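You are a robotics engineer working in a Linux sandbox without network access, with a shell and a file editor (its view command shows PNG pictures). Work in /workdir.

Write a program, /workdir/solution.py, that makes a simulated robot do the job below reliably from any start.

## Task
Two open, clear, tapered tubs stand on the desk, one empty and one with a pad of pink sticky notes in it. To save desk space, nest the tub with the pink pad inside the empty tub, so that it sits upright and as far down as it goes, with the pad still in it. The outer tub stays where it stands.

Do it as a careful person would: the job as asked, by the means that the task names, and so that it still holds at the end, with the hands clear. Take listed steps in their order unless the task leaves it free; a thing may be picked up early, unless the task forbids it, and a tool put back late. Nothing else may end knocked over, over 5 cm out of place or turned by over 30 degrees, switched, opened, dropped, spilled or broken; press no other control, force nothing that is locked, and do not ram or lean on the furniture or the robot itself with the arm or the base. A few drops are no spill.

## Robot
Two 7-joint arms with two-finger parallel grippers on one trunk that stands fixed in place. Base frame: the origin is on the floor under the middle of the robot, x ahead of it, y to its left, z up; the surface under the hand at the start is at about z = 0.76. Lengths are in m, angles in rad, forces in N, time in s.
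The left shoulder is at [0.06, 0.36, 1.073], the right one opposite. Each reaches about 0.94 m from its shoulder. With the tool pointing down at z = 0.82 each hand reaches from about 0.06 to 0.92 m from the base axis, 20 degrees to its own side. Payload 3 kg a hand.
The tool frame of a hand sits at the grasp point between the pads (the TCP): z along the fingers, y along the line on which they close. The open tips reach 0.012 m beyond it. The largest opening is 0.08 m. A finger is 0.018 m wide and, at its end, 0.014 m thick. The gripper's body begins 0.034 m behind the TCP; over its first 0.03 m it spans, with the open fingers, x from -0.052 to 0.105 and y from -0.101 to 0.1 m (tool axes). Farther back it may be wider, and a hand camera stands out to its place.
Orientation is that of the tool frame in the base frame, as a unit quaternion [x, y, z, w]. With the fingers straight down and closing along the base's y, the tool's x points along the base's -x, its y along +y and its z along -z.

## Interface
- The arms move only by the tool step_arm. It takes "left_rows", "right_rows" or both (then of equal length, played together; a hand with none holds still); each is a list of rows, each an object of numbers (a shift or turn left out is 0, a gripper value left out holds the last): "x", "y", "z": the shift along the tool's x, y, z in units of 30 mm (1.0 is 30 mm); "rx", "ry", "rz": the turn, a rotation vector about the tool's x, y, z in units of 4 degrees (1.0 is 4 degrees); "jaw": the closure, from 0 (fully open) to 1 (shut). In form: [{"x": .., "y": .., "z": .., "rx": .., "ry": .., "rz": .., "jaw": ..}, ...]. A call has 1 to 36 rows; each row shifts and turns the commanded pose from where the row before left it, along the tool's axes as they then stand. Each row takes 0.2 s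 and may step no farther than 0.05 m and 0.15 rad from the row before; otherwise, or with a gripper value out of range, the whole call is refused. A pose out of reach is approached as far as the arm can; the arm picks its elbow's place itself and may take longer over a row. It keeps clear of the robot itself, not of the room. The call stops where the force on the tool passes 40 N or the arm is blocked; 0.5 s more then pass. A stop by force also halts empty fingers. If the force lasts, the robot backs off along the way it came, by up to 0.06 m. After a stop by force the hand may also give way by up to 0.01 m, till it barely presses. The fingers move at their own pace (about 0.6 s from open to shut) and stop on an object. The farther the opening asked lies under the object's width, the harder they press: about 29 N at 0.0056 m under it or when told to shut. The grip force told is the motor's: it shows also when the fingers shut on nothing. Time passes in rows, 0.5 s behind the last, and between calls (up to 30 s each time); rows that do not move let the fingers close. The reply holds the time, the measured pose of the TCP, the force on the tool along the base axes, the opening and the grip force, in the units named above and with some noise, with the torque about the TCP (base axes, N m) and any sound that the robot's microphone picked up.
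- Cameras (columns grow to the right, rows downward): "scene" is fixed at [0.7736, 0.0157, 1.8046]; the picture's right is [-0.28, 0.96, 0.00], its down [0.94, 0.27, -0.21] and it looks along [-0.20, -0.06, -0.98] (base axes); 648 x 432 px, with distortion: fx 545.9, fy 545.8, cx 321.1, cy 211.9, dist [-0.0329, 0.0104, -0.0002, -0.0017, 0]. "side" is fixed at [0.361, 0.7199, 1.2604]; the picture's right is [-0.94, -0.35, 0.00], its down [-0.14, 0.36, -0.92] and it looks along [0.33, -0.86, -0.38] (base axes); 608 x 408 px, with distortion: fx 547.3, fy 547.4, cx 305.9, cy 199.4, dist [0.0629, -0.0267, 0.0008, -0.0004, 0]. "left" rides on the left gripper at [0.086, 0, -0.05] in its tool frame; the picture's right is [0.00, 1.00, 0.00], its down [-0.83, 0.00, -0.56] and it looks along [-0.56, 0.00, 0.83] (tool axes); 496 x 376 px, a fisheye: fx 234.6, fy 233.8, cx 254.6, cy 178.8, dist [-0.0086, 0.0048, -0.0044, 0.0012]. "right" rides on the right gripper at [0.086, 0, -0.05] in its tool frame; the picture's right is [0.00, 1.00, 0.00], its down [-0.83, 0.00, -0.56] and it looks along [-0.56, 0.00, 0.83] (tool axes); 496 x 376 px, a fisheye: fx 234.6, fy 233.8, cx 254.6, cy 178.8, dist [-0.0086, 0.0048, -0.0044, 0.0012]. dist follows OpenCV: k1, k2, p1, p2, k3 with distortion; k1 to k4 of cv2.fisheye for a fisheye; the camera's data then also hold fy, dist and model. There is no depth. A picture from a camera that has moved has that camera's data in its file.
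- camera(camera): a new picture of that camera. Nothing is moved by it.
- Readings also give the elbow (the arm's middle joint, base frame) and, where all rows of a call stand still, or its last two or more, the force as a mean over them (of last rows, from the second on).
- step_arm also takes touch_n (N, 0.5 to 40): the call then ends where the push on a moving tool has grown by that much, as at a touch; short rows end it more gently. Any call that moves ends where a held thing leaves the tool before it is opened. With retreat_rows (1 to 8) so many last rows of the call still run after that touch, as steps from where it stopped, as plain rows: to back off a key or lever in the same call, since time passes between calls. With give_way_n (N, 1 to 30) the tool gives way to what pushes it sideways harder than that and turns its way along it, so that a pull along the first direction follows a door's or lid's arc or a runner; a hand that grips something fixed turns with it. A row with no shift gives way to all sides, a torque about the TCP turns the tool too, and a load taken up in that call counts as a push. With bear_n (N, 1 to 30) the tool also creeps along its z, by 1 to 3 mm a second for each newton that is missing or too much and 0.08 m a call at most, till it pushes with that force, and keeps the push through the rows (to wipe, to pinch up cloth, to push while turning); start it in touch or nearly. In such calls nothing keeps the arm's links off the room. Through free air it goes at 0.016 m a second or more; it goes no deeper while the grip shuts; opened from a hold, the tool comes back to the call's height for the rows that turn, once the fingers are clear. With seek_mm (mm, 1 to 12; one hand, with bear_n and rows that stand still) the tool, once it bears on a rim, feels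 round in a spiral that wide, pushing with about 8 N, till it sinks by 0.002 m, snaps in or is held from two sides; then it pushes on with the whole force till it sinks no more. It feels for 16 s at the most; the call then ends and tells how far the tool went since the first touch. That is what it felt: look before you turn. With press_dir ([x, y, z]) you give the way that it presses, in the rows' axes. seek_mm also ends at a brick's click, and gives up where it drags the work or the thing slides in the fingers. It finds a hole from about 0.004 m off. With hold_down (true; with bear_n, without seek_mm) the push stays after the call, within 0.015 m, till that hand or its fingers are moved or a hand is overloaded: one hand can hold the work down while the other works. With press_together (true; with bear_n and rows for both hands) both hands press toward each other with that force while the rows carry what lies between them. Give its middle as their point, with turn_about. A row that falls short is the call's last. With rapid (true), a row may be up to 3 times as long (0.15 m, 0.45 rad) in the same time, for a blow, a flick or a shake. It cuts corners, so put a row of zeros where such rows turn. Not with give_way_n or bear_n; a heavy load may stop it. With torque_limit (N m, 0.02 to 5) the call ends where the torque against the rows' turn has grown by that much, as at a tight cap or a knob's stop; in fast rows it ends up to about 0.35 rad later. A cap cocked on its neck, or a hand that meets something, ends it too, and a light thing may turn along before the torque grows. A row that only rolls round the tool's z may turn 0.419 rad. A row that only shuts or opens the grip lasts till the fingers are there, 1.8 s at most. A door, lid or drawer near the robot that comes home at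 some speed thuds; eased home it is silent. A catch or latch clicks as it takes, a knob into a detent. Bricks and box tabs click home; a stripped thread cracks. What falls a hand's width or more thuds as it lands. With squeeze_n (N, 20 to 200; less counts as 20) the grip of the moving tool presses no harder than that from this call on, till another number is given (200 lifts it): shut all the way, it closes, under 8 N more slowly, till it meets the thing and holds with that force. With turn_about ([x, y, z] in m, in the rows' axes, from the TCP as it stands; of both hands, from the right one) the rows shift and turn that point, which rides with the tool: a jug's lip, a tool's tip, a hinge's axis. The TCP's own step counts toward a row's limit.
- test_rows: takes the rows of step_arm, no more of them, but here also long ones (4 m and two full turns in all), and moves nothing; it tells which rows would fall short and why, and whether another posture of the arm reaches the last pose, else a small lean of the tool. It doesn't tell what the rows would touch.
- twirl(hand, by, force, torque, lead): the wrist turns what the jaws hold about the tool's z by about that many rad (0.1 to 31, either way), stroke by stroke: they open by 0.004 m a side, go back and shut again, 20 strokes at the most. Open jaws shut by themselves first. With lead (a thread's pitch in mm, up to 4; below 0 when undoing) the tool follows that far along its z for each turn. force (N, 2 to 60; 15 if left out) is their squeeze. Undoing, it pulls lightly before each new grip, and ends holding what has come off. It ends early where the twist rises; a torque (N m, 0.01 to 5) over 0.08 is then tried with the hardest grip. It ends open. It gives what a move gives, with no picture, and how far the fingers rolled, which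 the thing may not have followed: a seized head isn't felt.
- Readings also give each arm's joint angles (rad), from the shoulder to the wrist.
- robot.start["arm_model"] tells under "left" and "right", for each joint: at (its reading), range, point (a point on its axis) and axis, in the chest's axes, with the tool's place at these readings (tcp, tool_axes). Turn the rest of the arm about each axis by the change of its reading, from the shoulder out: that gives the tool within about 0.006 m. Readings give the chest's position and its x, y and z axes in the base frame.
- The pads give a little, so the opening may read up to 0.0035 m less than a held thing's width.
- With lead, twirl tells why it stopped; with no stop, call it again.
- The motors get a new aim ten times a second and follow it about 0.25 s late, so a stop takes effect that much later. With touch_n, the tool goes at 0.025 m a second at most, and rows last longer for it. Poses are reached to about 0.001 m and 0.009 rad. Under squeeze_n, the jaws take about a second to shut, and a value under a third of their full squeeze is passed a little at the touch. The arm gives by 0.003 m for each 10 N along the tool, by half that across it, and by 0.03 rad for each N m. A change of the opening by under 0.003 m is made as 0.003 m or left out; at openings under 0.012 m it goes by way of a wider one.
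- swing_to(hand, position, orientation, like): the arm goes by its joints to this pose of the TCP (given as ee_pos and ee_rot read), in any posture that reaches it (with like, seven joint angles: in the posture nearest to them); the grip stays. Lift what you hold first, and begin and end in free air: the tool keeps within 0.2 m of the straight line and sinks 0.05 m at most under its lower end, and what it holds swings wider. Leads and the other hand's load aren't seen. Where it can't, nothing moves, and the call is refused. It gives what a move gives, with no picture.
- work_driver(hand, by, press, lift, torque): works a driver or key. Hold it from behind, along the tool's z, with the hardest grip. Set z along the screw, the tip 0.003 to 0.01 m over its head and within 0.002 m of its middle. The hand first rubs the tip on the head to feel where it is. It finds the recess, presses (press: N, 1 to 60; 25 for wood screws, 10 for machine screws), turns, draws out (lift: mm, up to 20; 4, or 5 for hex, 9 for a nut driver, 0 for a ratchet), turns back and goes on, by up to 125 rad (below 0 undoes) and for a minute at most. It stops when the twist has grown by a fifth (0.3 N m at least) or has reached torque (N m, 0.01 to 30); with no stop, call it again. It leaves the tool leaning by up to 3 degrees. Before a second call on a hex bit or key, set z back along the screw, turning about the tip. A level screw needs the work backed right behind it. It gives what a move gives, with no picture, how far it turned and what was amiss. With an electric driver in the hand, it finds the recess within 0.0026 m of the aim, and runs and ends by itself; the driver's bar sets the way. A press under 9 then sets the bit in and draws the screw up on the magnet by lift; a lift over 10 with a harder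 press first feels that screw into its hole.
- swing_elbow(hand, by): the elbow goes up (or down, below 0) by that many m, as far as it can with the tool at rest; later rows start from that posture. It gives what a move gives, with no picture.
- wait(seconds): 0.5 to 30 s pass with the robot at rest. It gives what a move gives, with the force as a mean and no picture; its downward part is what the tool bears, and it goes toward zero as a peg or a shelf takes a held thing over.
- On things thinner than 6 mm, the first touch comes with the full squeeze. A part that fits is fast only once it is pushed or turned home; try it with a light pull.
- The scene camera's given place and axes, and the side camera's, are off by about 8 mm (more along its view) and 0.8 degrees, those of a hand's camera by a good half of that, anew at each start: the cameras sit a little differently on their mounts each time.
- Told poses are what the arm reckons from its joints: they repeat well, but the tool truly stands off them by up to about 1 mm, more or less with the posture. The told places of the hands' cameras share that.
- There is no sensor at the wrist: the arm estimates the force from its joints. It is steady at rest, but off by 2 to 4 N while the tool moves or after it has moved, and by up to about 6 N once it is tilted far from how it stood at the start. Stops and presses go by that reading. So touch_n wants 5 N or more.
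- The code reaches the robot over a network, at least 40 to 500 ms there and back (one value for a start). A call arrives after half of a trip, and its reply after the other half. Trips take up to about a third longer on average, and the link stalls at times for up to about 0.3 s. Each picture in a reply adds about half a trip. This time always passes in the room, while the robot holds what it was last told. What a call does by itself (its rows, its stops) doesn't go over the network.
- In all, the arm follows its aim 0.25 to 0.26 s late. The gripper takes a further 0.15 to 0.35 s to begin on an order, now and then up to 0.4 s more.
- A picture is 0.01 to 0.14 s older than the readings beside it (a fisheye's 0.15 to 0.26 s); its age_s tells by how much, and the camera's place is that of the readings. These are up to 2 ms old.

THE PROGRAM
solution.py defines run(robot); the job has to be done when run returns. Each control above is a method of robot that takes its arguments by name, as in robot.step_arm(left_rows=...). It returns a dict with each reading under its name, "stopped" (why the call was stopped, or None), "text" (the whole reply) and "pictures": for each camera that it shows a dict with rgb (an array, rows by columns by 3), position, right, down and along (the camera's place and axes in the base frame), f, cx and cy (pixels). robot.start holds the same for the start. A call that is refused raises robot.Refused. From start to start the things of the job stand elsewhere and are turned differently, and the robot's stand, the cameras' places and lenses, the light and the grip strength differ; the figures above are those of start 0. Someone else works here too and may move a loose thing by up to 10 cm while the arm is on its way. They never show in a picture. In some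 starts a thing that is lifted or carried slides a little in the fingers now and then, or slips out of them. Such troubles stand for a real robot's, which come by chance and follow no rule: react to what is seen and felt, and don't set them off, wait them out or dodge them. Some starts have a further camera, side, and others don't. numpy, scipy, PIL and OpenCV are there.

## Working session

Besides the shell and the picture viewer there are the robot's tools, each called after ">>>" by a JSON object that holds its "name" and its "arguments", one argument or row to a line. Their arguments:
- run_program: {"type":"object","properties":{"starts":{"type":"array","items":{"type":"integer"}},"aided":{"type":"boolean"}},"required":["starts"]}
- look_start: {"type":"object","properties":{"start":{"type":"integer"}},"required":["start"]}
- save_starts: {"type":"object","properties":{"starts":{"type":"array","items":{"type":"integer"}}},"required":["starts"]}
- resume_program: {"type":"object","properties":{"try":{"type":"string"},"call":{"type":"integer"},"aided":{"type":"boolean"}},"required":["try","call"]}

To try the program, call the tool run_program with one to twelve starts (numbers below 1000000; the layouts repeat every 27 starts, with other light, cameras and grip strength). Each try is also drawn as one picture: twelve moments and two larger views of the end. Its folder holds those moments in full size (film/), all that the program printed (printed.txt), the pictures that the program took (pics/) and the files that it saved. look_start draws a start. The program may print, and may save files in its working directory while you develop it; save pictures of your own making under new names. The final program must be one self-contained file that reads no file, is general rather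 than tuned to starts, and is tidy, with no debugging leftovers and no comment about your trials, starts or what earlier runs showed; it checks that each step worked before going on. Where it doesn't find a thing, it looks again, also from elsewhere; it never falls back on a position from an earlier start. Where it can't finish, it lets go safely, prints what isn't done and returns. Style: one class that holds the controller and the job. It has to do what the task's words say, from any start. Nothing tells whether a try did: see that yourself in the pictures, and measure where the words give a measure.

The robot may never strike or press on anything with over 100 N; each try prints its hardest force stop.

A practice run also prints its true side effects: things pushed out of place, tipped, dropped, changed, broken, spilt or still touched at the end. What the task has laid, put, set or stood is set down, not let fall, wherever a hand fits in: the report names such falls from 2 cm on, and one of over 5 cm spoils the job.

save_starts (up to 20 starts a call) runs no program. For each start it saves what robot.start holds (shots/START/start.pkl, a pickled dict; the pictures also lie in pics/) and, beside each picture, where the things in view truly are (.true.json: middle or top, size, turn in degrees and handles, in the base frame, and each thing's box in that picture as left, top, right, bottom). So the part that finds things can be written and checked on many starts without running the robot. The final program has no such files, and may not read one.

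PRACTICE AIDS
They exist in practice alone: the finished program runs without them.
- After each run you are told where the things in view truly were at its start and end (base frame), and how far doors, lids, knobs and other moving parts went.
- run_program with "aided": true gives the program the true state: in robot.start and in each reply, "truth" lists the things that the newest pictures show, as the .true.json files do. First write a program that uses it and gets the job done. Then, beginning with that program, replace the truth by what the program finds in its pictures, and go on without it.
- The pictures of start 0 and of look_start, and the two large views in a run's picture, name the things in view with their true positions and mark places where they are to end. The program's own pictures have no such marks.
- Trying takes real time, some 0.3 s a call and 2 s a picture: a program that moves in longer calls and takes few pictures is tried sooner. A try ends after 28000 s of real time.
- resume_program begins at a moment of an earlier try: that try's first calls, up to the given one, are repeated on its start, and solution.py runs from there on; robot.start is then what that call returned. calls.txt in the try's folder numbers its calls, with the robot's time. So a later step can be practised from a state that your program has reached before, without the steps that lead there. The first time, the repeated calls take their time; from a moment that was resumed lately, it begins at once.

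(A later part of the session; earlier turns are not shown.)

```bash
cd /workdir; wc -l main.py; sed -n 1,330p main.py
```

```text
716 main.py
"""Nest the clear tub that holds the pink pad inside the empty tub.

Poses are 4 x 4 matrices. The frames of a tub and of the pad in it both have
their origin in the plane of the tub's underside; a tub's x is its long way.
"""

import itertools

import cv2
import numpy as np
from numpy.linalg import inv, norm
from scipy.ndimage import maximum_filter1d
from scipy.spatial.transform import Rotation


class TubNester:
    """Finds the tubs, takes the full one by its wall and seats it in the other."""

    # The things. Outlines are rounded rectangles between two heights.
    DESK = 0.76
    TAPER = np.radians(9.3)
    WALL = 0.003
    SEAT = 0.07  # a nested tub rests on its ribs this far above the outer one
    PAD = dict(half=(0.0376, 0.0376), corner=0.002, bottom=0.006, top=0.014, points=48)
    RIM = dict(half=(0.0955, 0.0855), corner=0.045, bottom=0.091, top=0.099, points=96)
    BOTH_RIMS = dict(RIM, bottom=RIM["bottom"] - SEAT)

    # The robot.
    SIDES = {"left": 1, "right": -1}
    SHOULDER = np.array([0.06, 0.36, 1.073])
    MAX_STRETCH = 0.712
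    MAX_WRIST = 2.6
    FINGER_PAD = 0.017  # the length over which a finger bears on the wall

    # The job.
    HOVER = 0.135  # a carried tub's underside clears the other's rim
    ENTRY = 0.085  # inside the outer tub, still clear of its walls
    PLAY = 0.009  # room to each side at that height
    PEEKS = (0.08, 0.06, 0.04)  # sideways shifts that uncover the outer rim
    APART = 0.25
    ATTEMPTS = 9

    # How far a fit may stray from its guess: x, y, z and the turns about them.
    FREE = (0.02, 0.02, 0.02, 0.2, 0.2, 0.2)
    LEVEL = (0.02, 0.02, 0.01, 0.005, 0.005, 0.2)
    PLANE = (0.02, 0.02, 0.003, 0.02, 0.02, 0.2)
    STANDING = (0.02, 0.02, 0.002, 0.005, 0.005, 0.2)
    FLAT = (0.02, 0.02, 0.0005, 0.002, 0.002, 0.2)

    def __init__(self, robot):
        self.robot = robot
        self.state = robot.start
        self.camera_shift = {hand: np.zeros(3) for hand in self.SIDES}
        self.troubles = (RuntimeError, robot.Refused)
        self.grips_tried = []
        self.hand = "right"
        self.outer = None  # the empty tub, as last seen
        self.home = None  # where the full tub last stood on the desk
        self.pad = None  # the pad, as last seen from above
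        self.grasped = None  # the held tub in the tool frame, as it was taken
        self.held = None  # the same, as it hangs now

    # ---------------------------------------------------------------- geometry

    @staticmethod
    def pose(position=(0, 0, 0), turn=(0, 0, 0)):
        pose = np.eye(4)
        pose[:3, :3] = Rotation.from_rotvec(turn).as_matrix()
        pose[:3, 3] = position
        return pose

    @staticmethod
    def turn_of(pose):
        return Rotation.from_matrix(pose[:3, :3]).as_rotvec()

    @staticmethod
    def apply(pose, points):
        return np.asarray(points) @ pose[:3, :3].T + pose[:3, 3]

    @staticmethod
    def wrap(angle):
        return (angle + np.pi) % (2 * np.pi) - np.pi

    @staticmethod
    def yaw(pose):
        return np.arctan2(pose[1, 0], pose[0, 0])

    @staticmethod
    def tilt(pose):
        return np.degrees(np.arccos(min(pose[2, 2], 1.0)))

    @staticmethod
    def gap(first, second):
        return norm(first[:2, 3] - second[:2, 3])

    def height(self, pose):
        return pose[2, 3] - self.DESK

    def is_raised(self, tub):
        return self.height(tub) > self.SEAT / 2

    def is_nested(self, tub):
        return abs(self.height(tub) - self.SEAT) < 0.005 and self.tilt(tub) < 3

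    def upright(self, pose, height=0.0):
        """The same place and heading, level and this far above the desk."""
        return self.pose((*pose[:2, 3], self.DESK + height), (0, 0, self.yaw(pose)))

    def nudged(self, pose, change):
        """The pose shifted, and turned about its own origin, along the base axes."""
        result = self.pose(turn=change[3:]) @ pose
        result[:3, 3] = pose[:3, 3] + change[:3]
        return result

    def differs(self, first, second, distance, degrees):
        step = inv(first) @ second
        return norm(step[:3, 3]) > distance or norm(self.turn_of(step)) > np.radians(degrees)

    # ------------------------------------------------------------------ vision

    def picture(self, camera):
        picture = dict(self.robot.camera(camera=camera)["pictures"][camera])
        if camera in self.SIDES:
            shift = self.tool(camera)[:3, :3] @ self.camera_shift[camera]
            picture["position"] = picture["position"] + shift
        return picture

    @staticmethod
    def project(picture, points):
        rays = points - picture["position"]
        x, y, z = (rays @ picture[axis] for axis in ("right", "down", "along"))
        k = picture["dist"]
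        if picture["model"] == "fisheye":
            radius = np.hypot(x, y) + 1e-12
            angle = np.arctan2(radius, z)
            scale = angle * np.polyval([*k[::-1], 1], np.minimum(angle**2, 1.5)) / radius
            u, v = x * scale, y * scale
        else:
            x, y = x / z, y / z
            square = x * x + y * y
            scale = np.polyval([k[4], k[1], k[0], 1], np.minimum(square, 1.0))
            u = x * scale + 2 * k[2] * x * y + k[3] * (square + 2 * x * x)
            v = y * scale + 2 * k[3] * x * y + k[2] * (square + 2 * y * y)
        return np.stack([u * picture["f"] + picture["cx"], v * picture["fy"] + picture["cy"]], -1)

    @staticmethod
    def sample(image, pixels):
        grid = pixels.reshape(len(pixels), -1, 2).astype(np.float32)
        values = cv2.remap(image, grid, None, cv2.INTER_LINEAR, borderValue=np.nan)
        return values.reshape(pixels.shape[:-1])

    def contrast(self, picture, shape):
        """An image that rises outward across the shape's outline; NaN where blind.

        Clear plastic greys the warm wood behind it, and the pad is more magenta
        than its surroundings. Colour ratios ignore shadows and colour cast, but
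        overexposed wood has to be given its warmth back.
        """
        rgb = picture["rgb"].astype(np.float32)
        red, green, blue = cv2.split(np.log(rgb + 12))
        glare = np.maximum(rgb[..., :2] - 220, 0).sum(-1) / 160
        image = green - (red + blue) / 2 if shape is self.PAD else red - blue + glare
        image = cv2.GaussianBlur(image, (0, 0), 1.0)
        if picture["model"] == "fisheye":
            rows, columns = np.indices(image.shape)
            image[np.hypot(columns - picture["cx"], rows - picture["cy"]) > picture["f"]] = np.nan
        if "hidden" in picture:
            image[picture["hidden"]] = np.nan
        return image

    @staticmethod
    def outline(shape):
        """Evenly spaced points on the outline, and their outward normals."""
        radius, count = shape["corner"], shape["points"]
        long, short = np.subtract(shape["half"], radius)
        arc = np.pi * radius / 2
        knots = np.cumsum([0] + [2 * short, arc, 2 * long, arc] * 2)
        run = (np.arange(count) + 0.5) / count * knots[-1]
        angle = np.interp(run, knots, [0, 0, 1, 1, 2, 2, 3, 3, 4]) * np.pi / 2
        x = np.interp(run, knots, [1, 1, 1, -1, -1, -1, -1, 1, 1]) * long
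        y = np.interp(run, knots, [-1, 1, 1, 1, 1, -1, -1, -1, -1]) * short
        normals = np.c_[np.cos(angle), np.sin(angle), np.zeros(count)]
        return np.c_[x, y, np.zeros(count)] + radius * normals, normals

    def without_held_tub(self, picture):
        """The picture, blind where the held tub covers the desk."""
        points, normals = self.outline(self.RIM)
        tub = self.tool(self.hand) @ self.held
        hidden = np.zeros(picture["rgb"].shape[:2], np.uint8)
        for level in ("bottom", "top"):
            edge = self.apply(tub, points + 0.003 * normals + (0, 0, self.RIM[level]))
            cv2.fillPoly(hidden, [self.project(picture, edge).astype(np.int32)], 1)
        return dict(picture, hidden=hidden > 0)

    def search(self, picture, shape, guess, reach, swing, skip=()):
        """The best match of the outline in the guess's plane, and its score.

        It lies within reach (x, y) and swing (degrees) of the guess, and clear of
        the places in skip.
        """
        cell = 0.003
        core = np.subtract(shape["half"], shape["corner"])
        margin = int((norm(core) + shape["corner"]) / cell) + 3
        counts = [int(extent / cell) + margin for extent in reach]
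        x, y = np.meshgrid(*(np.arange(-count, count + 1) * cell for count in counts))
        level = np.full_like(x, shape["top"] - 0.004)
        places = self.apply(guess, np.dstack([x, y, level]))
        view = self.sample(self.contrast(picture, shape), self.project(picture, places))
        slopes = np.nan_to_num(np.gradient(cv2.GaussianBlur(view, (3, 3), 0.7)))
        slopes /= np.hypot(*slopes) + 0.02

        allowed = (abs(x) <= reach[0]) & (abs(y) <= reach[1])
        for other in skip:
            allowed &= norm(places[..., :2] - other[:2, 3], axis=-1) > 0.12
        ticks = np.arange(-margin, margin + 1) * cell
        stencil = np.dstack(np.meshgrid(ticks, ticks))
        best = (-1.0, guess)
        for angle in np.radians(np.arange(-swing, swing + 1, 6)):
            beyond = abs(stencil @ self.pose(turn=(0, 0, angle))[:2, :2]) - core
            distance = norm(np.maximum(beyond, 0), axis=-1) + np.minimum(beyond.max(-1), 0)
            ring = np.exp(-0.5 * ((distance - shape["corner"]) / 0.002) ** 2)
            kernels = np.gradient(distance, cell) * (ring / ring.sum())
            scores = allowed * sum(
                cv2.filter2D(slope, -1, kernel, borderType=cv2.BORDER_CONSTANT)
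                for slope, kernel in zip(slopes, kernels)
            )
            peak = np.unravel_index(scores.argmax(), scores.shape)
            if scores[peak] > best[0]:
                best = (scores[peak], guess @ self.pose((x[peak], y[peak], 0), (0, 0, angle)))
        return best

    def edge_offsets(self, image, pixels, along, across, span):
        """For each outline point: the offset to the edge, its strength, and if it is in view."""
        offsets = np.arange(-span - 1, span + 1.1, 0.5)
        patch = pixels[:, None, None] + offsets[:, None, None] * across[:, None, None]
        patch = self.sample(image, patch + np.arange(-3, 4)[:, None] * along[:, None, None])
        rise, offsets = (patch[:, 4:] - patch[:, :-4]).mean(-1) / 2, offsets[2:-2]
        slant = abs((patch[:, 2:-2, 4:] - patch[:, 2:-2, :-4]).mean(-1)) / 4
        in_view = np.isfinite(rise[:, len(offsets) // 2])
        rise = np.nan_to_num(rise - 1.5 * slant)
        crests = np.tanh(rise / 0.04) * (rise == maximum_filter1d(rise, 3))
        peak = np.argmax(crests * np.exp(-0.5 * (offsets / span) ** 2), axis=1)[:, None]
        top = np.take_along_axis(rise, peak, axis=1)
        weight = np.maximum(rise - top / 2, 0) * (abs(offsets - offsets[peak]) <= 2.5)
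        strength = np.clip(top[:, 0] / 0.007 - 0.5, 0, 1) * in_view
        return weight @ offsets / (weight.sum(1) + 1e-9), strength, in_view

    def fit(self, picture, shape, pose, leeway):
        """The share of the outline that the picture's edges back, and the fitted pose."""
        image = self.contrast(picture, shape)
        ground, normals = self.outline(shape)
        prior = np.diag(np.power(leeway, -2.0))
        moved = np.zeros(6)

        def pixels_of(pose, points):
            return self.project(picture, self.apply(pose, points))

        for span in (14, 9, 6, 4, 3, 3):
            eye = self.apply(inv(pose), picture["position"])
            side_shows = ((eye - ground) * normals).sum(1) > 0
            points = np.c_[ground[:, :2], np.where(side_shows, shape["bottom"], shape["top"])]
            pixels = pixels_of(pose, points)
            along = pixels_of(pose, points + np.cross((0, 0, 0.001), normals)) - pixels
            along /= norm(along, axis=1, keepdims=True)
            across = np.c_[-along[:, 1], along[:, 0]]
            offsets, strength, in_view = self.edge_offsets(image, pixels, along, across, span)
            if shape is self.PAD and leeway is self.FLAT:  # its sides may lie in deep shade
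                strength, in_view = strength * ~side_shows, in_view & ~side_shows
            shifts = [pixels_of(self.nudged(pose, step), points) for step in np.eye(6) * 1e-4]
            jacobian = ((shifts - pixels) * across).sum(-1).T / 1e-4
            change = np.zeros(6)
            for scale in span / np.array([1, 2, 3, 4, 4]):
                misses = offsets - jacobian @ change
                weighted = jacobian.T * 2 * strength / (1 + (misses / scale) ** 2) ** 2
                pull = weighted @ offsets - prior @ moved
                change = np.linalg.solve(weighted @ jacobian + prior, pull)
            pose, moved = self.nudged(pose, change), moved + change
        backed = normals[(abs(misses) < 1.5) & (strength > 0.5), :2]
        pinned = np.linalg.eigvalsh(backed.T @ backed)[0] > 4
        self.last = (len(backed), in_view.sum(), np.linalg.eigvalsh(backed.T @ backed)[0])
        return (len(backed) / in_view.sum() if pinned else 0), pose

    def locate(self, picture, shape, guesses, reach, swing, leeway, needed=0.55):
        """The best fit of the shape near any of the guesses, or None."""
        matches = [self.search(picture, shape, g, (reach, reach), swing)[1] for g in guesses]
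        fits = [self.fit(picture, shape, start, leeway) for start in guesses + matches]
        share, pose = max(fits, key=lambda fit: fit[0])
        return pose if share > needed else None

    def see_pad(self, picture, guess, leeway):
        return self.locate(picture, self.PAD, [guess], 0.03, 42, leeway)

    def calibrate(self, hand, tub):
        """Correct the hand camera's place by a tub that is known to stand on the desk."""
        self.camera_shift[hand] -= self.tool(hand)[2, :3] * self.height(tub)

    def see_full_tub(self, hand, guess):
        """The tub with the pad in it, seen from above, or None."""
        picture = self.picture(hand)
        planes = [self.upright(guess), self.upright(guess, self.SEAT)]
        pad = self.locate(picture, self.PAD, planes, 0.13, 42, self.FREE)
        if pad is None:
            return None
        shape, leeway = self.BOTH_RIMS, self.PLANE
        if not self.is_raised(pad):
            shape, leeway, pad = self.RIM, self.STANDING, self.upright(pad, self.height(pad))
        headings = [pad, pad @ self.pose(turn=(0, 0, np.pi / 2))]
        tub = self.locate(picture, shape, headings, 0.045, 42, leeway)
        if tub is None:
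            return None
        if (inv(guess) @ tub)[0, 0] < 0:
            tub = tub @ self.pose(turn=(0, 0, np.pi))
        if not self.is_raised(tub):
            self.calibrate(hand, tub)
            tub, pad = self.upright(tub), self.upright(pad)
        if self.home is None or not self.is_raised(tub):
            self.home = self.upright(tub)
        self.pad = pad
        return tub

    def see_empty_tub(self, hand, guess):
        """The empty tub, seen from above, or None."""
        headings = [guess, guess @ self.pose(turn=(0, 0, np.pi / 2))]
        tub = self.locate(self.picture(hand), self.RIM, headings, 0.055, 42, self.LEVEL, 0.65)
        if tub is None or abs(self.height(tub)) > self.SEAT / 2:
            return None
        self.calibrate(hand, tub)
        return self.upright(tub)

    # ------------------------------------------------------------------ motion
```

```bash
cd /workdir; sed -n 331,800p main.py
```

```text
    def tool(self, hand):
        turn = Rotation.from_quat(self.state[f"{hand}_ee_rot"]).as_rotvec()
        return self.pose(self.state[f"{hand}_ee_pos"], turn)

    def from_shoulder(self, hand, tool):
        return tool[:3, 3] - self.SHOULDER * (1, self.SIDES[hand], 1)

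    def stretch(self, hand, tool):
        """The distance that the upper arm and the forearm span for this tool pose."""
        axis = tool[:3, 2]
        wrist = self.from_shoulder(hand, tool) - 0.207 * axis
        return np.hypot(norm(np.cross(wrist, axis)) - 0.088, wrist @ axis)

    def wrist(self, hand, tool):
        """The arm's bearing, and its last joint's angle from the middle of its range."""
        x, y, _ = self.from_shoulder(hand, tool)
        bearing = np.arctan2(y, x)
        twist = self.SIDES[hand] * (self.yaw(tool) + np.pi - bearing)
        return bearing, self.wrap(twist + np.pi / 4)

    def spin(self, hand, start, goal):
        """The turn about the vertical between two poses, the way that the wrist allows."""
        bearing, angle = np.subtract(self.wrist(hand, goal), self.wrist(hand, start))
        return bearing + self.SIDES[hand] * angle

    def route(self, hand, start, goal, step, pivot=(0, 0, 0), eased=True):
        """Poses that take the pivot, a point in the tool frame, straight to its goal."""
        spin = self.spin(hand, start, goal)
        lean = self.turn_of(self.pose(turn=(0, 0, -spin)) @ goal @ inv(start))
        first, last = self.apply(start, pivot), self.apply(goal, pivot)
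        angle = abs(spin) + norm(lean)
        length = norm(last - first) + angle * norm(pivot)
        count = int(max(length / step, angle / 0.12) * (1.5 if eased else 1)) + 1
        poses = []
        for part in np.arange(1, count + 1) / count:
            part = part * part * (3 - 2 * part) if eased else part
            pose = self.pose(first + part * (last - first), (0, 0, part * spin))
            pose[:3, :3] = pose[:3, :3] @ self.pose(turn=part * lean)[:3, :3] @ start[:3, :3]
            poses.append(pose @ self.pose(np.negative(pivot)))
        return poses

    def follow(self, hand, poses, **guard):
        """Play the poses as rows; returns why that was stopped, or None."""
        rows = []
        for before, after in zip([self.tool(hand), *poses], poses):
            step = inv(before) @ after
            values = [*step[:3, 3] / 0.03, *np.degrees(self.turn_of(step)) / 4]
            rows.append(dict(zip(("x", "y", "z", "rx", "ry", "rz"), map(float, values))))
        for first in range(0, len(rows), 36):
            self.state = self.robot.step_arm(**{f"{hand}_rows": rows[first : first + 36]}, **guard)
            if self.state["stopped"]:
                break
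        return self.state["stopped"]

    def move(self, hand, goal, step=0.045, pivot=(0, 0, 0), slack=0.005):
        for _ in range(2):
            stopped = self.follow(hand, self.route(hand, self.tool(hand), goal, step, pivot))
            if stopped:
                raise RuntimeError(stopped)
            if not self.differs(self.tool(hand), goal, slack, 400 * slack):
                return
        raise RuntimeError(f"the {hand} hand did not get where it was sent")

    def feel(self, hand, goal, step):
        """Move slowly; returns whether a touch ended the move."""
        poses = self.route(hand, self.tool(hand), goal, step, eased=False)
        return bool(self.follow(hand, poses, touch_n=5))

    def set_jaw(self, hand, closure):
        self.state = self.robot.step_arm(**{f"{hand}_rows": [{"jaw": closure}, {}]})

    def rise(self, hand, height):
        """Lift the tool straight up, if it is lower than this above the desk."""
        tool = self.tool(hand)
        if height - self.height(tool) > 0.005:
            goal = self.pose((0, 0, height - self.height(tool))) @ tool
            self.move(hand, goal, 0.025, slack=0.03)

    def park(self, hand):
        rest = self.pose((0.42, 0.5 * self.SIDES[hand], 1.1), (0, np.pi, 0))
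        if self.differs(self.tool(hand), rest, 0.02, 10):
            self.move(hand, rest)

    def travel(self, hand, goal):
        """Take the empty hand to a pose above the tubs, with the other out of the way."""
        self.park("left" if hand == "right" else "right")
        self.hand = hand
        self.move(hand, goal, slack=0.03)

    def look_down_at(self, place, back=0.04):
        """Bring the nearer hand's camera over the place; returns that hand."""
        x, y = place[:2, 3]
        hand = "left" if y > 0 else "right"
        self.travel(hand, self.pose((min(x, 0.77) - back, y, self.DESK + 0.28), (0, np.pi, 0)))
        return hand

    # ---------------------------------------------------------- finding things

    def views(self):
        """Pictures of the desk, from ever more places."""
        yield self.picture("scene")
        for hand in self.SIDES:
            self.park(hand)
        yield self.picture("scene")
        for y in (0.35, 0.1, -0.1, -0.35):
            yield self.picture(self.look_down_at(self.pose((0.65, y, 0))))

    def spot(self, picture, shape, skip):
        """Likely places of the pad or of a tub on the desk, the likeliest first."""
        middle = self.pose((0.7, 0, self.DESK))
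        for _ in range(3):
            score, place = self.search(picture, shape, middle, (0.25, 0.55), 90, skip)
            if score < 0.42:
                return
            yield place
            skip = [*skip, place]

    def find(self, name, shape, confirm, skip):
        """Spot the thing from afar and confirm it from close by."""
        for picture, back in zip(self.views(), itertools.cycle((0.04, 0.07, 0.02))):
            for place in self.spot(picture, shape, skip):
                found = confirm(self.look_down_at(place, back), place)
                if found is not None:
                    return found
        raise LookupError(f"{name} was not found")

    # ---------------------------------------------------------------- planning

    def grip(self, wall, flip):
        """The tool in the tub's frame, astride a long wall and under its lip."""
        out = self.pose(turn=(0, 0, 0 if wall > 0 else np.pi))
        out = out @ self.pose((0, self.RIM["half"][1] - 0.015, 0.08), (-self.TAPER, 0, 0))
        return out @ self.pose(turn=(0, np.pi, 0) if flip > 0 else (np.pi, 0, 0))

    def lookout(self, tub, grip, inward=0.0):
        """A tool pose above the grip from which the hand camera sees the rim."""
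        shift = (0, -inward * np.sign(grip[1, 3]), self.HOVER)
        return tub @ self.pose(shift) @ grip @ self.pose((0.02, 0, 0))

    def strain(self, hand, poses):
        """The greatest stretch on the way; infinite where the wrist runs out."""
        if max(abs(self.wrist(hand, pose)[1]) for pose in poses) > self.MAX_WRIST:
            return np.inf
        return max(self.stretch(hand, pose) for pose in poses)

    def choose_goal(self, hand, grip, start, place):
        """The better way round to bring a tub to the place: (out of reach, cost, pose)."""
        options = []
        for goal in (place, place @ self.pose(turn=(0, 0, np.pi))):
            end = self.lookout(goal, grip, min(self.PEEKS))
            poses = self.route(hand, start, end, 0.1, inv(grip)[:3, 3], eased=False)
            poses += [start, self.lookout(self.upright(goal, self.SEAT), grip)]
            strain = self.strain(hand, poses)
            peek = self.stretch(hand, self.lookout(goal, grip, max(self.PEEKS)))
            cost = 20 * max(strain, peek, 0.66) + 0.3 * abs(self.spin(hand, start, end))
            options.append((strain > self.MAX_STRETCH, cost, goal))
        return min(options, key=lambda option: option[:2])

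    def choose_grip(self, tub, place):
        """The hand and grip that can take the tub to the place, or None."""
        options = []
        for hand in self.SIDES:
            for wall, flip in ((1, 1), (1, -1), (-1, 1), (-1, -1)):
                grip = self.grip(wall, flip)
                start = self.lookout(tub, grip)
                out_of_reach, cost, _ = self.choose_goal(hand, grip, start, place)
                if out_of_reach:
                    continue
                cost += 0.15 * abs(self.spin(hand, self.tool(hand), start))
                cost += 0.5 * self.grips_tried.count((hand, flip)) - 50 * self.height(tub @ grip)
                if not self.is_raised(tub):
                    overhang = tub @ self.pose(grip[:3, 3] * 2.2)
                    cost += 10 * (self.gap(overhang, self.outer) < 0.13)
                options.append((cost, hand, flip, grip))
        return min(options, key=lambda option: option[0])[1:] if options else None

    def beside_outer(self, distance):
        """A place on the line from the empty tub to where the full one stood."""
        way = self.home[:3, 3] - self.outer[:3, 3]
        return self.pose(way * (distance / (norm(way) + 1e-9) - 1)) @ self.home

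    # ------------------------------------------------------------------ the job

    def check_hold(self):
        """Update how the tub hangs: as it sags, its slanting wall wedges the fingers open."""
        for _ in range(3):
            self.state = self.robot.wait(seconds=0.5)
            width = self.state[f"{self.hand}_grip_width"]
            if self.WALL / 2 < width < 0.012:
                sag = max(width - self.WALL, 0) / self.FINGER_PAD
                turned = self.pose(turn=(sag * np.sign(self.grasped[1, 3]), 0, 0)) @ self.grasped
                self.held = turned @ self.pose((0, 0, -min(0.05 * sag, 0.0055)))
                return
        self.held = None
        raise RuntimeError("the tub is not in the fingers")

    def check_pad(self, expected, distance):
        pad = self.see_pad(self.picture(self.hand), expected, self.FLAT)
        if pad is None or self.gap(pad, expected) > distance:
            raise RuntimeError("the tub is not where the hand was to take it")
        return pad

    def pick_up(self, tub, grip):
        """Take the tub by its wall, watching the pad for any move, and lift it."""
        hand = self.hand
        self.move(hand, tub @ self.pose((0, 0, 0.045)) @ grip, 0.015)
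        self.check_pad(self.pad, 0.007)
        if self.feel(hand, tub @ grip, 0.005):
            raise RuntimeError("a finger met something on its way down")
        before = self.check_pad(self.pad, 0.007)
        self.set_jaw(hand, 1.0)
        after = self.check_pad(before, 0.03)
        self.grasped = inv(self.tool(hand)) @ self.pose(after[:3, 3] - before[:3, 3]) @ tub
        self.check_hold()
        self.hover()

    def tub(self):
        return self.tool(self.hand) @ self.held

    def carry(self, tool):
        self.move(self.hand, tool, 0.03, self.held[:3, 3])
        self.check_hold()

    def hover(self):
        hang = self.height(self.tool(self.hand)) - self.height(self.tub())
        self.rise(self.hand, self.HOVER + hang)
        self.check_hold()

    def goal_at(self, place):
        return self.choose_goal(self.hand, inv(self.held), self.tool(self.hand), place)[2]

    def carry_over(self, place):
        """Hold the tub above the place, the easier way round; returns the pose below it."""
        goal = self.goal_at(place)
        self.carry(self.upright(goal, self.HOVER) @ inv(self.held))
        return goal

    def peek(self, goal):
        """Look past the held tub at the outer rim; returns the outer tub, or None."""
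        poses = [self.lookout(goal, inv(self.held), inward) for inward in self.PEEKS]
        poses = [pose for pose in poses if self.strain(self.hand, [pose]) < self.MAX_STRETCH]
        if not poses:
            raise RuntimeError("the empty tub is out of reach with this grip")
        self.carry(poses[0])
        picture = self.without_held_tub(self.picture(self.hand))
        return self.locate(picture, self.RIM, [goal], 0.055, 30, self.FLAT)

    def sight_outer(self):
        """Follow the empty tub to wherever it now is; returns where the held tub is to go."""
        for _ in range(4):
            goal = self.goal_at(self.outer)
            seen = self.peek(goal)
            if seen is not None:
                self.outer = self.upright(seen)
                if not self.differs(seen, goal, 0.02, 8):
                    return self.outer
                continue
            self.carry_over(self.home)
            score, seen = self.search(self.picture("scene"), self.RIM, goal, (0.13, 0.13), 90)
            if score < 0.42:
                break
            if self.gap(seen, goal) < 0.025:
                return goal
            self.outer = seen
        raise RuntimeError("the empty tub is not where it was")

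    def lower_to(self, goal, height, step):
        touched = self.feel(self.hand, self.upright(goal, height) @ inv(self.held), step)
        self.check_hold()
        return touched

    def hangs_at(self, goal):
        return not self.differs(self.tub(), goal, 0.005, 3)

    def insert(self):
        """One go at bringing the held tub down on its seat; returns whether it is there."""
        goal = self.sight_outer()
        self.carry(self.upright(goal, self.HOVER - 0.015) @ inv(self.held))
        self.lower_to(goal, self.ENTRY, 0.005)
        entry = self.upright(goal, self.ENTRY)
        if not self.hangs_at(entry):
            return False

        # Using up the play to each side draws the two tubs onto one axis.
        shifts = [np.multiply(axis, self.PLAY * part) for axis in ((1, 0, 0), (0, 1, 0))
                  for part in (0.5, 1, 1, 0.5, 0, -0.5, -1, -1, -0.5, 0)]
        if self.follow(self.hand, [entry @ self.pose(s) @ inv(self.held) for s in shifts]):
            return False

        for _ in range(2):
            touched = self.lower_to(goal, self.SEAT - 0.01, 0.0012)
            if self.height(self.tub()) < self.SEAT + 0.003:
                break
        return touched and self.hangs_at(self.upright(goal, self.SEAT))

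    def release(self):
        """Open the fingers and lift them off; returns where the tub was left."""
        tub = self.tub()
        self.set_jaw(self.hand, 0.0)
        self.held = None
        self.rise(self.hand, self.height(tub) + 0.08 + self.HOVER)
        return tub

    def set_down(self, place):
        self.hover()
        goal = self.carry_over(place)
        self.lower_to(goal, 0.012, 0.005)
        if self.height(self.tub()) < 0.018:
            self.lower_to(goal, -0.004, 0.0015)
        if self.height(self.tub()) > 0.018:
            raise RuntimeError("something is in the way of setting the tub down")
        self.release()

    def transfer(self, guess):
        """Move the full tub on toward the empty one; returns where it is then seen, or None."""
        if self.outer is None or not self.is_raised(guess):
            self.outer = self.find("the empty tub", self.RIM, self.see_empty_tub, [guess])
        relay = None
        choice = self.choose_grip(guess, self.outer)
        if choice is None:
            relay = self.beside_outer(self.APART)
            choice = self.choose_grip(guess, relay)
        if choice is None:
            raise LookupError("the tubs are out of reach")
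        hand, flip, grip = choice
        self.travel(hand, self.lookout(guess, grip))
        self.grips_tried.append((hand, flip))
        tub = self.see_full_tub(hand, guess)
        if tub is None or self.is_nested(tub) or self.differs(tub, guess, 0.03, 12):
            return tub
        self.pick_up(tub, grip)
        if relay is not None:
            self.set_down(relay)
            return None
        for _ in range(4):
            if self.insert():
                guess = self.release()
                self.travel(hand, self.lookout(guess, grip))
                return self.see_full_tub(hand, guess)
            self.hover()
        raise RuntimeError("the tub did not go down onto its seat")

    def recover(self):
        """Put down what is held, on a free part of the desk, and get the fingers clear."""
        for extra in (0.0, 0.06, -0.06):
            if self.held is not None:
                distance = max(self.APART, self.gap(self.home, self.outer) + extra)
                try:
                    self.check_hold()
                    self.set_down(self.beside_outer(distance))
                except self.troubles as trouble:
                    print(f"While putting the tub back: {trouble}.")
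        if self.held is not None:
            self.lower_to(self.tub(), -0.004, 0.004)
            self.release()
        self.set_jaw(self.hand, 0.0)
        self.rise(self.hand, 0.28)

    def nest(self):
        tub = None
        for _ in range(self.ATTEMPTS):
            try:
                if tub is None:
                    tub = self.find("the tub with the pad", self.PAD, self.see_full_tub, [])
                if not self.is_nested(tub):
                    tub = self.transfer(tub)
                if tub is not None and self.is_nested(tub):
                    self.park(self.hand)
                    return
            except self.troubles as trouble:
                print(f"Starting again: {trouble}.")
                tub = None
                self.recover()
        raise LookupError("the attempts to seat the tub ran out")

    def run(self):
        try:
            self.nest()
            print("Done: the tub with the pad sits upright and fully down in the other.")
        except (LookupError, *self.troubles) as trouble:
            print(f"Not done: the tubs were not seen to be nested; {trouble}.")


def run(robot):
    TubNester(robot).run()
```

```bash
cd /workdir; cat dev.py; cat summ.py; ls runs/023* | head -30
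```

```text
import pickle, builtins, traceback
_f = open("log.txt", "w")
def log(*a): builtins.print(*a, file=_f, flush=True)
_print = print
def print(*a): _print(*a); log("PRINT", *a)
def fm(v): return '[' + ' '.join(f'{x:.1f}' for x in v) + ']'
TRACE = False
class Spy:
    def __init__(s, r): s.r = r; s.start = r.start; s.Refused = r.Refused; s.truth = r.start.get('truth'); s.pics = []; s.N = None; s.args = None
    def __getattr__(s, n):
        def call(**kw):
            o = getattr(s.r, n)(**kw); s.truth = o.get('truth') or s.truth
            if n == 'wait' and s.truth: s.truth = s.r.camera(camera='scene').get('truth') if TRACE else s.truth
            if n == 'camera':
                import inspect
                p = dict(o['pictures'][kw['camera']]); p.update(cam=kw['camera'], truth=o.get('truth'), tag='/'.join(f.function for f in inspect.stack()[2:5] if f.function not in ('call', 'wrapped')),
                    read={k: v for k, v in s.N.state.items() if k not in ('pictures', 'truth', 'arm_model')}, shift={k: v.copy() for k, v in s.N.camera_shift.items()}, held=s.N.held, grasped=s.N.grasped, outer=s.N.outer, home=s.N.home, args=s.args)
                s.pics.append(p)
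            elif o.get('stopped'): log('   stop', o['t'], o['stopped'][:90])
            return o
        return call
def run(robot):
    spy = Spy(robot); N = spy.N = TubNester(spy)
    def tubs():
        if not spy.truth: return []
        return [t for t in spy.truth if t['name'] == 'storage box']
    def err(T):
        if T is None: return 'None'
        c = N.apply(T, [0, 0, 0.051]); s = f'z{N.height(T)*1e3:.1f} tilt{N.tilt(T):.1f}'
        if not tubs(): return fm(c * 1e3) + s
        t = min(tubs(), key=lambda t: norm(c - t['centre']))
        ax = N.tool(N.hand)[:3, 0].copy(); ax[2] = 0; ax /= norm(ax); ax = np.array([ax, np.cross([0, 0, -1], ax), [0, 0, 1]])
        return f"err{fm(ax @ (c - t['centre']) * 1e3)} yaw{np.degrees(N.wrap(2 * (N.yaw(T) - np.radians(t['yaw']))) / 2):.1f} {s}/{t['tilt']}"
    def world(): return ' '.join(f"({t['centre'][0]*1e3:.0f},{t['centre'][1]*1e3:.0f},{t['centre'][2]*1e3:.0f},{t['yaw']:.0f},{t['tilt']})" for t in sorted(tubs(), key=lambda t: (t['centre'][2], t['centre'][1])))
    def hook(name, show):
        f = getattr(N, name)
        def wrapped(*a, **k):
            spy.args = (name, a); r = f(*a, **k); log(f"{N.state['t']:.0f}", name, show(r)); return r
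        setattr(N, name, wrapped)
    w = lambda: f" w{N.state[N.hand + '_grip_width']*1e3:.1f}"
    hook('see_full_tub', lambda r: (err(r) + (f' pad z{N.height(N.pad)*1e3:.1f} t{N.tilt(N.pad):.1f} ' if r is not None else '') + world()))
    hook('see_empty_tub', err); hook('sight_outer', lambda r: err(r) + ' ' + world())
    hook('hover', lambda r: err(N.tub()) + w())
    hook('lower_to', lambda r: f'{r} {err(N.tub())} ' + world() + w())
    hook('insert', str); hook('choose_grip', lambda r: r and (r[0], r[1], round(r[2][1, 3], 2))); hook('recover', lambda r: world())
    try: N.run()
    except Exception: log(traceback.format_exc()); raise
    finally:
        log('END', N.state['t'], world()); pickle.dump(spy.pics, open('log.pkl', 'wb'))
import sys,glob,re
for f in sorted(glob.glob(f'runs/{sys.argv[1]}*/log.txt'),key=lambda f:int(f.split('start')[1].split('/')[0])):
    L=open(f).read().splitlines()
    w=[float(m) for l in L for m in re.findall(r' w([\d.]+)$',l)]
    fin=[l for l in L if 'see_full_tub' in l][-1]
    print(f.split('/')[1][4:].ljust(9),'ins',''.join(l.split()[-1][0] for l in L if ' insert ' in l),'w',min(w,default=0),max(w,default=0),'none',sum('None' in l or 'UNSEEN' in l for l in L),re.findall(r'z\S+ tilt\S+',fin),L[-1][4:],[l[6:50] for l in L if 'PRINT' in l and 'Done:' not in l])
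runs/023_start47:
calls.txt
film
film.png
log.pkl
log.txt
pics
printed.txt
solution.py

runs/023_start52:
calls.txt
film
film.png
log.pkl
log.txt
pics
printed.txt
solution.py

runs/023_start59:
calls.txt
film
film.png
log.pkl
log.txt
pics
printed.txt
solution.py
```

```bash
cd /workdir; for r in 018 019 020 021 022 023; do python3 summ.py $r | cut -c1-110; done; head -60 runs/023_start47/calls.txt | cut -c1-200
```

```text
start27   ins T w 3.2 3.2 none 0 ['z70.1 tilt0.2/1'] 74.5 (698,-164,811,43,0) (698,-164,881,-137,1) []
start29   ins T w 4.3 4.3 none 0 ['z70.8 tilt1.4/1'] 63.0 (713,-157,811,95,0) (713,-157,881,-85,1) []
start30   ins T w 3.4 3.4 none 0 ['z69.1 tilt0.9/2'] 69.6 (739,-338,811,-80,0) (740,-338,881,-80,2) []
start35   ins T w 3.1 3.1 none 0 ['z70.8 tilt1.5/1'] 69.4 (714,-293,811,142,0) (715,-293,881,-38,1) []
start41   ins T w 3.2 3.2 none 0 ['z70.0 tilt0.2/1'] 63.8 (673,-354,811,119,0) (673,-354,881,-61,1) []
start43   ins T w 2.9 2.9 none 3 ['z66.7 tilt2.5/1'] 81.5 (648,-231,811,0,0) (648,-231,881,180,1) []
start44   ins T w 3.1 3.1 none 0 ['z71.0 tilt0.7/1'] 62.7 (652,-305,811,41,0) (652,-306,881,-139,1) []
start45   ins T w 2.9 2.9 none 0 ['z70.0 tilt1.0/1'] 63.9 (675,-193,811,-106,0) (675,-193,881,-106,1) []
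start48   ins T w 3.1 3.1 none 0 ['z70.9 tilt0.6/0'] 71.7 (689,-97,811,4,0) (689,-97,881,-176,0) []
start49   ins T w 3.2 3.2 none 0 ['z69.8 tilt0.7/0'] 64.7 (698,-364,811,-103,0) (698,-364,881,-103,0) []
start40   ins  w 0 0 none 0 ['z0.0 tilt0.0/0'] 46.1 (660,-188,811,-131,0) (700,150,811,-90,0) ['Starting again
start46   ins T w 3.2 3.2 none 0 ['z70.4 tilt0.4/1'] 120.0 (615,-269,811,-48,0) (615,-269,881,-48,1) ['Startin
start47   ins T w 3.2 3.2 none 0 ['z70.2 tilt1.0/2'] 154.4 (669,-262,811,143,0) (669,-262,881,-37,2) ['Startin
start50   ins T w 3.4 3.4 none 0 ['z70.3 tilt0.7/1'] 116.5 (636,-311,811,104,0) (636,-312,881,-76,1) ['Startin
start51   ins T w 3.0 3.3 none 0 ['z70.3 tilt0.1/0'] 190.9 (706,-94,811,-165,0) (706,-94,881,-165,0) ['Startin
start52   ins T w 2.9 8.2 none 4 ['z68.8 tilt0.6/1'] 305.7 (599,-313,811,160,0) (599,-313,881,-20,1) ['Startin
start53   ins T w 3.0 3.0 none 0 ['z69.3 tilt0.1/1'] 73.4 (648,-337,811,-105,0) (648,-337,881,-105,1) []
start54   ins T w 3.0 3.0 none 0 ['z70.8 tilt0.8/0'] 78.1 (696,-166,811,44,0) (696,-166,881,-136,0) []
start55   ins T w 2.8 2.8 none 0 ['z66.3 tilt1.9/1'] 79.1 (693,-167,811,17,0) (693,-167,881,-163,1) []
start56   ins T w 3.4 3.4 none 0 ['z69.8 tilt0.4/0'] 67.4 (710,-157,811,95,0) (710,-157,881,-85,0) []
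start57   ins T w 3.1 3.1 none 0 ['z66.6 tilt0.5/1'] 66.5 (741,-337,811,-79,0) (742,-337,881,-79,1) []
start58   ins T w 3.6 3.6 none 0 ['z69.8 tilt1.3/1'] 64.1 (618,-237,811,-107,0) (618,-237,881,-107,1) []
start59   ins FTT w 2.8 7.8 none 3 ['z71.4 tilt2.8/4'] 292.6 (585,-257,811,-167,0) (584,-257,881,-167,4) ['Sta
start60   ins TT w 2.9 5.1 none 1 ['z70.3 tilt2.9/2'] 259.8 (627,-109,811,-6,0) (627,-110,881,-6,2) ['Starting
start61   ins TT w 3.0 3.3 none 1 ['z70.1 tilt0.9/1'] 214.4 (701,-266,811,-3,0) (701,-266,881,-3,1) ['Starting
start62   ins TT w 2.9 3.2 none 3 ['z67.3 tilt1.5/1'] 252.2 (718,-294,811,142,0) (718,-294,881,-38,1) ['Starti
start63   ins TT w 2.8 2.9 none 1 ['z71.1 tilt0.2/0'] 203.9 (615,-297,811,-6,0) (615,-297,881,-6,0) ['Starting
start64   ins FFT w 3.0 3.0 none 0 ['z69.4 tilt2.4/1'] 106.5 (624,-311,811,178,0) (624,-311,881,-2,1) []
start66   ins FFT w 2.8 3.0 none 0 ['z69.2 tilt0.5/0'] 109.2 (642,-195,811,-47,0) (643,-195,881,-47,0) []
start68   ins FFT w 3.0 3.0 none 0 ['z69.7 tilt0.4/1'] 120.5 (673,-354,811,118,0) (673,-354,881,-62,1) []
start70   ins FFFFFFT w 2.9 3.1 none 8 ['z68.7 tilt2.1/2'] 423.9 (646,-229,811,1,0) (645,-229,881,1,2) ['Start
start71   ins FFT w 5.4 6.5 none 0 ['z67.6 tilt0.3/1'] 87.5 (654,-305,811,41,0) (654,-305,881,-139,1) []
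start47   ins T w 2.9 2.9 none 0 ['z70.2 tilt1.1/1'] 65.2 (669,-260,811,142,0) (669,-260,881,-38,1) []
start52   ins T w 2.9 2.9 none 0 ['z69.1 tilt1.1/0'] 78.3 (600,-313,811,160,0) (600,-313,881,-20,0) []
start59   ins T w 2.9 2.9 none 0 ['z69.8 tilt1.0/0'] 71.8 (586,-256,811,-168,0) (586,-256,881,-168,0) []
start70   ins T w 2.9 2.9 none 1 ['z73.2 tilt2.1/1'] 89.5 (649,-230,811,1,0) (649,-230,881,1,1) []
start71   ins T w 3.2 3.2 none 0 ['z68.9 tilt0.3/0'] 60.3 (652,-304,811,41,0) (652,-304,881,-139,0) []
start72   ins T w 3.5 3.5 none 0 ['z69.7 tilt1.0/0'] 78.5 (675,-194,811,-106,0) (675,-194,881,-106,0) []
start73   ins T w 3.0 3.0 none 0 ['z70.0 tilt0.3/0'] 72.3 (615,-269,811,-49,0) (615,-269,881,-49,0) []
start74   ins T w 2.9 2.9 none 0 ['z69.8 tilt0.8/1'] 74.3 (669,-259,811,143,0) (669,-259,881,-37,1) []
start75   ins T w 3.0 3.0 none 0 ['z70.6 tilt0.7/0'] 73.1 (689,-97,811,5,0) (689,-97,881,-175,0) []
start76   ins T w 3.0 3.1 none 0 ['z68.3 tilt0.2/0'] 68.9 (698,-364,811,-103,0) (698,-364,881,-103,0) []
1 0.1 s camera
2 2.7 s step_arm
3 4.7 s step_arm
4 4.8 s camera
5 5.4 s camera
6 9.6 s step_arm
7 12.3 s step_arm
8 12.4 s camera
9 17.8 s step_arm
10 17.9 s camera
11 21.0 s step_arm
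12 21.1 s camera
13 23.6 s step_arm
14 23.7 s camera
15 25.6 s step_arm
16 25.9 s camera
17 27.1 s wait
18 29.5 s step_arm
19 30.6 s wait
20 35.8 s step_arm
21 36.9 s wait
22 37.0 s camera
23 38.7 s step_arm
24 39.8 s wait
25 41.9 s step_arm
26 43.0 s wait
27 47.5 s step_arm
28 51.3 s step_arm
29 52.4 s wait
30 54.1 s step_arm
31 56.5 s step_arm
32 57.3 s step_arm
33 57.4 s camera
34 65.2 s step_arm
```

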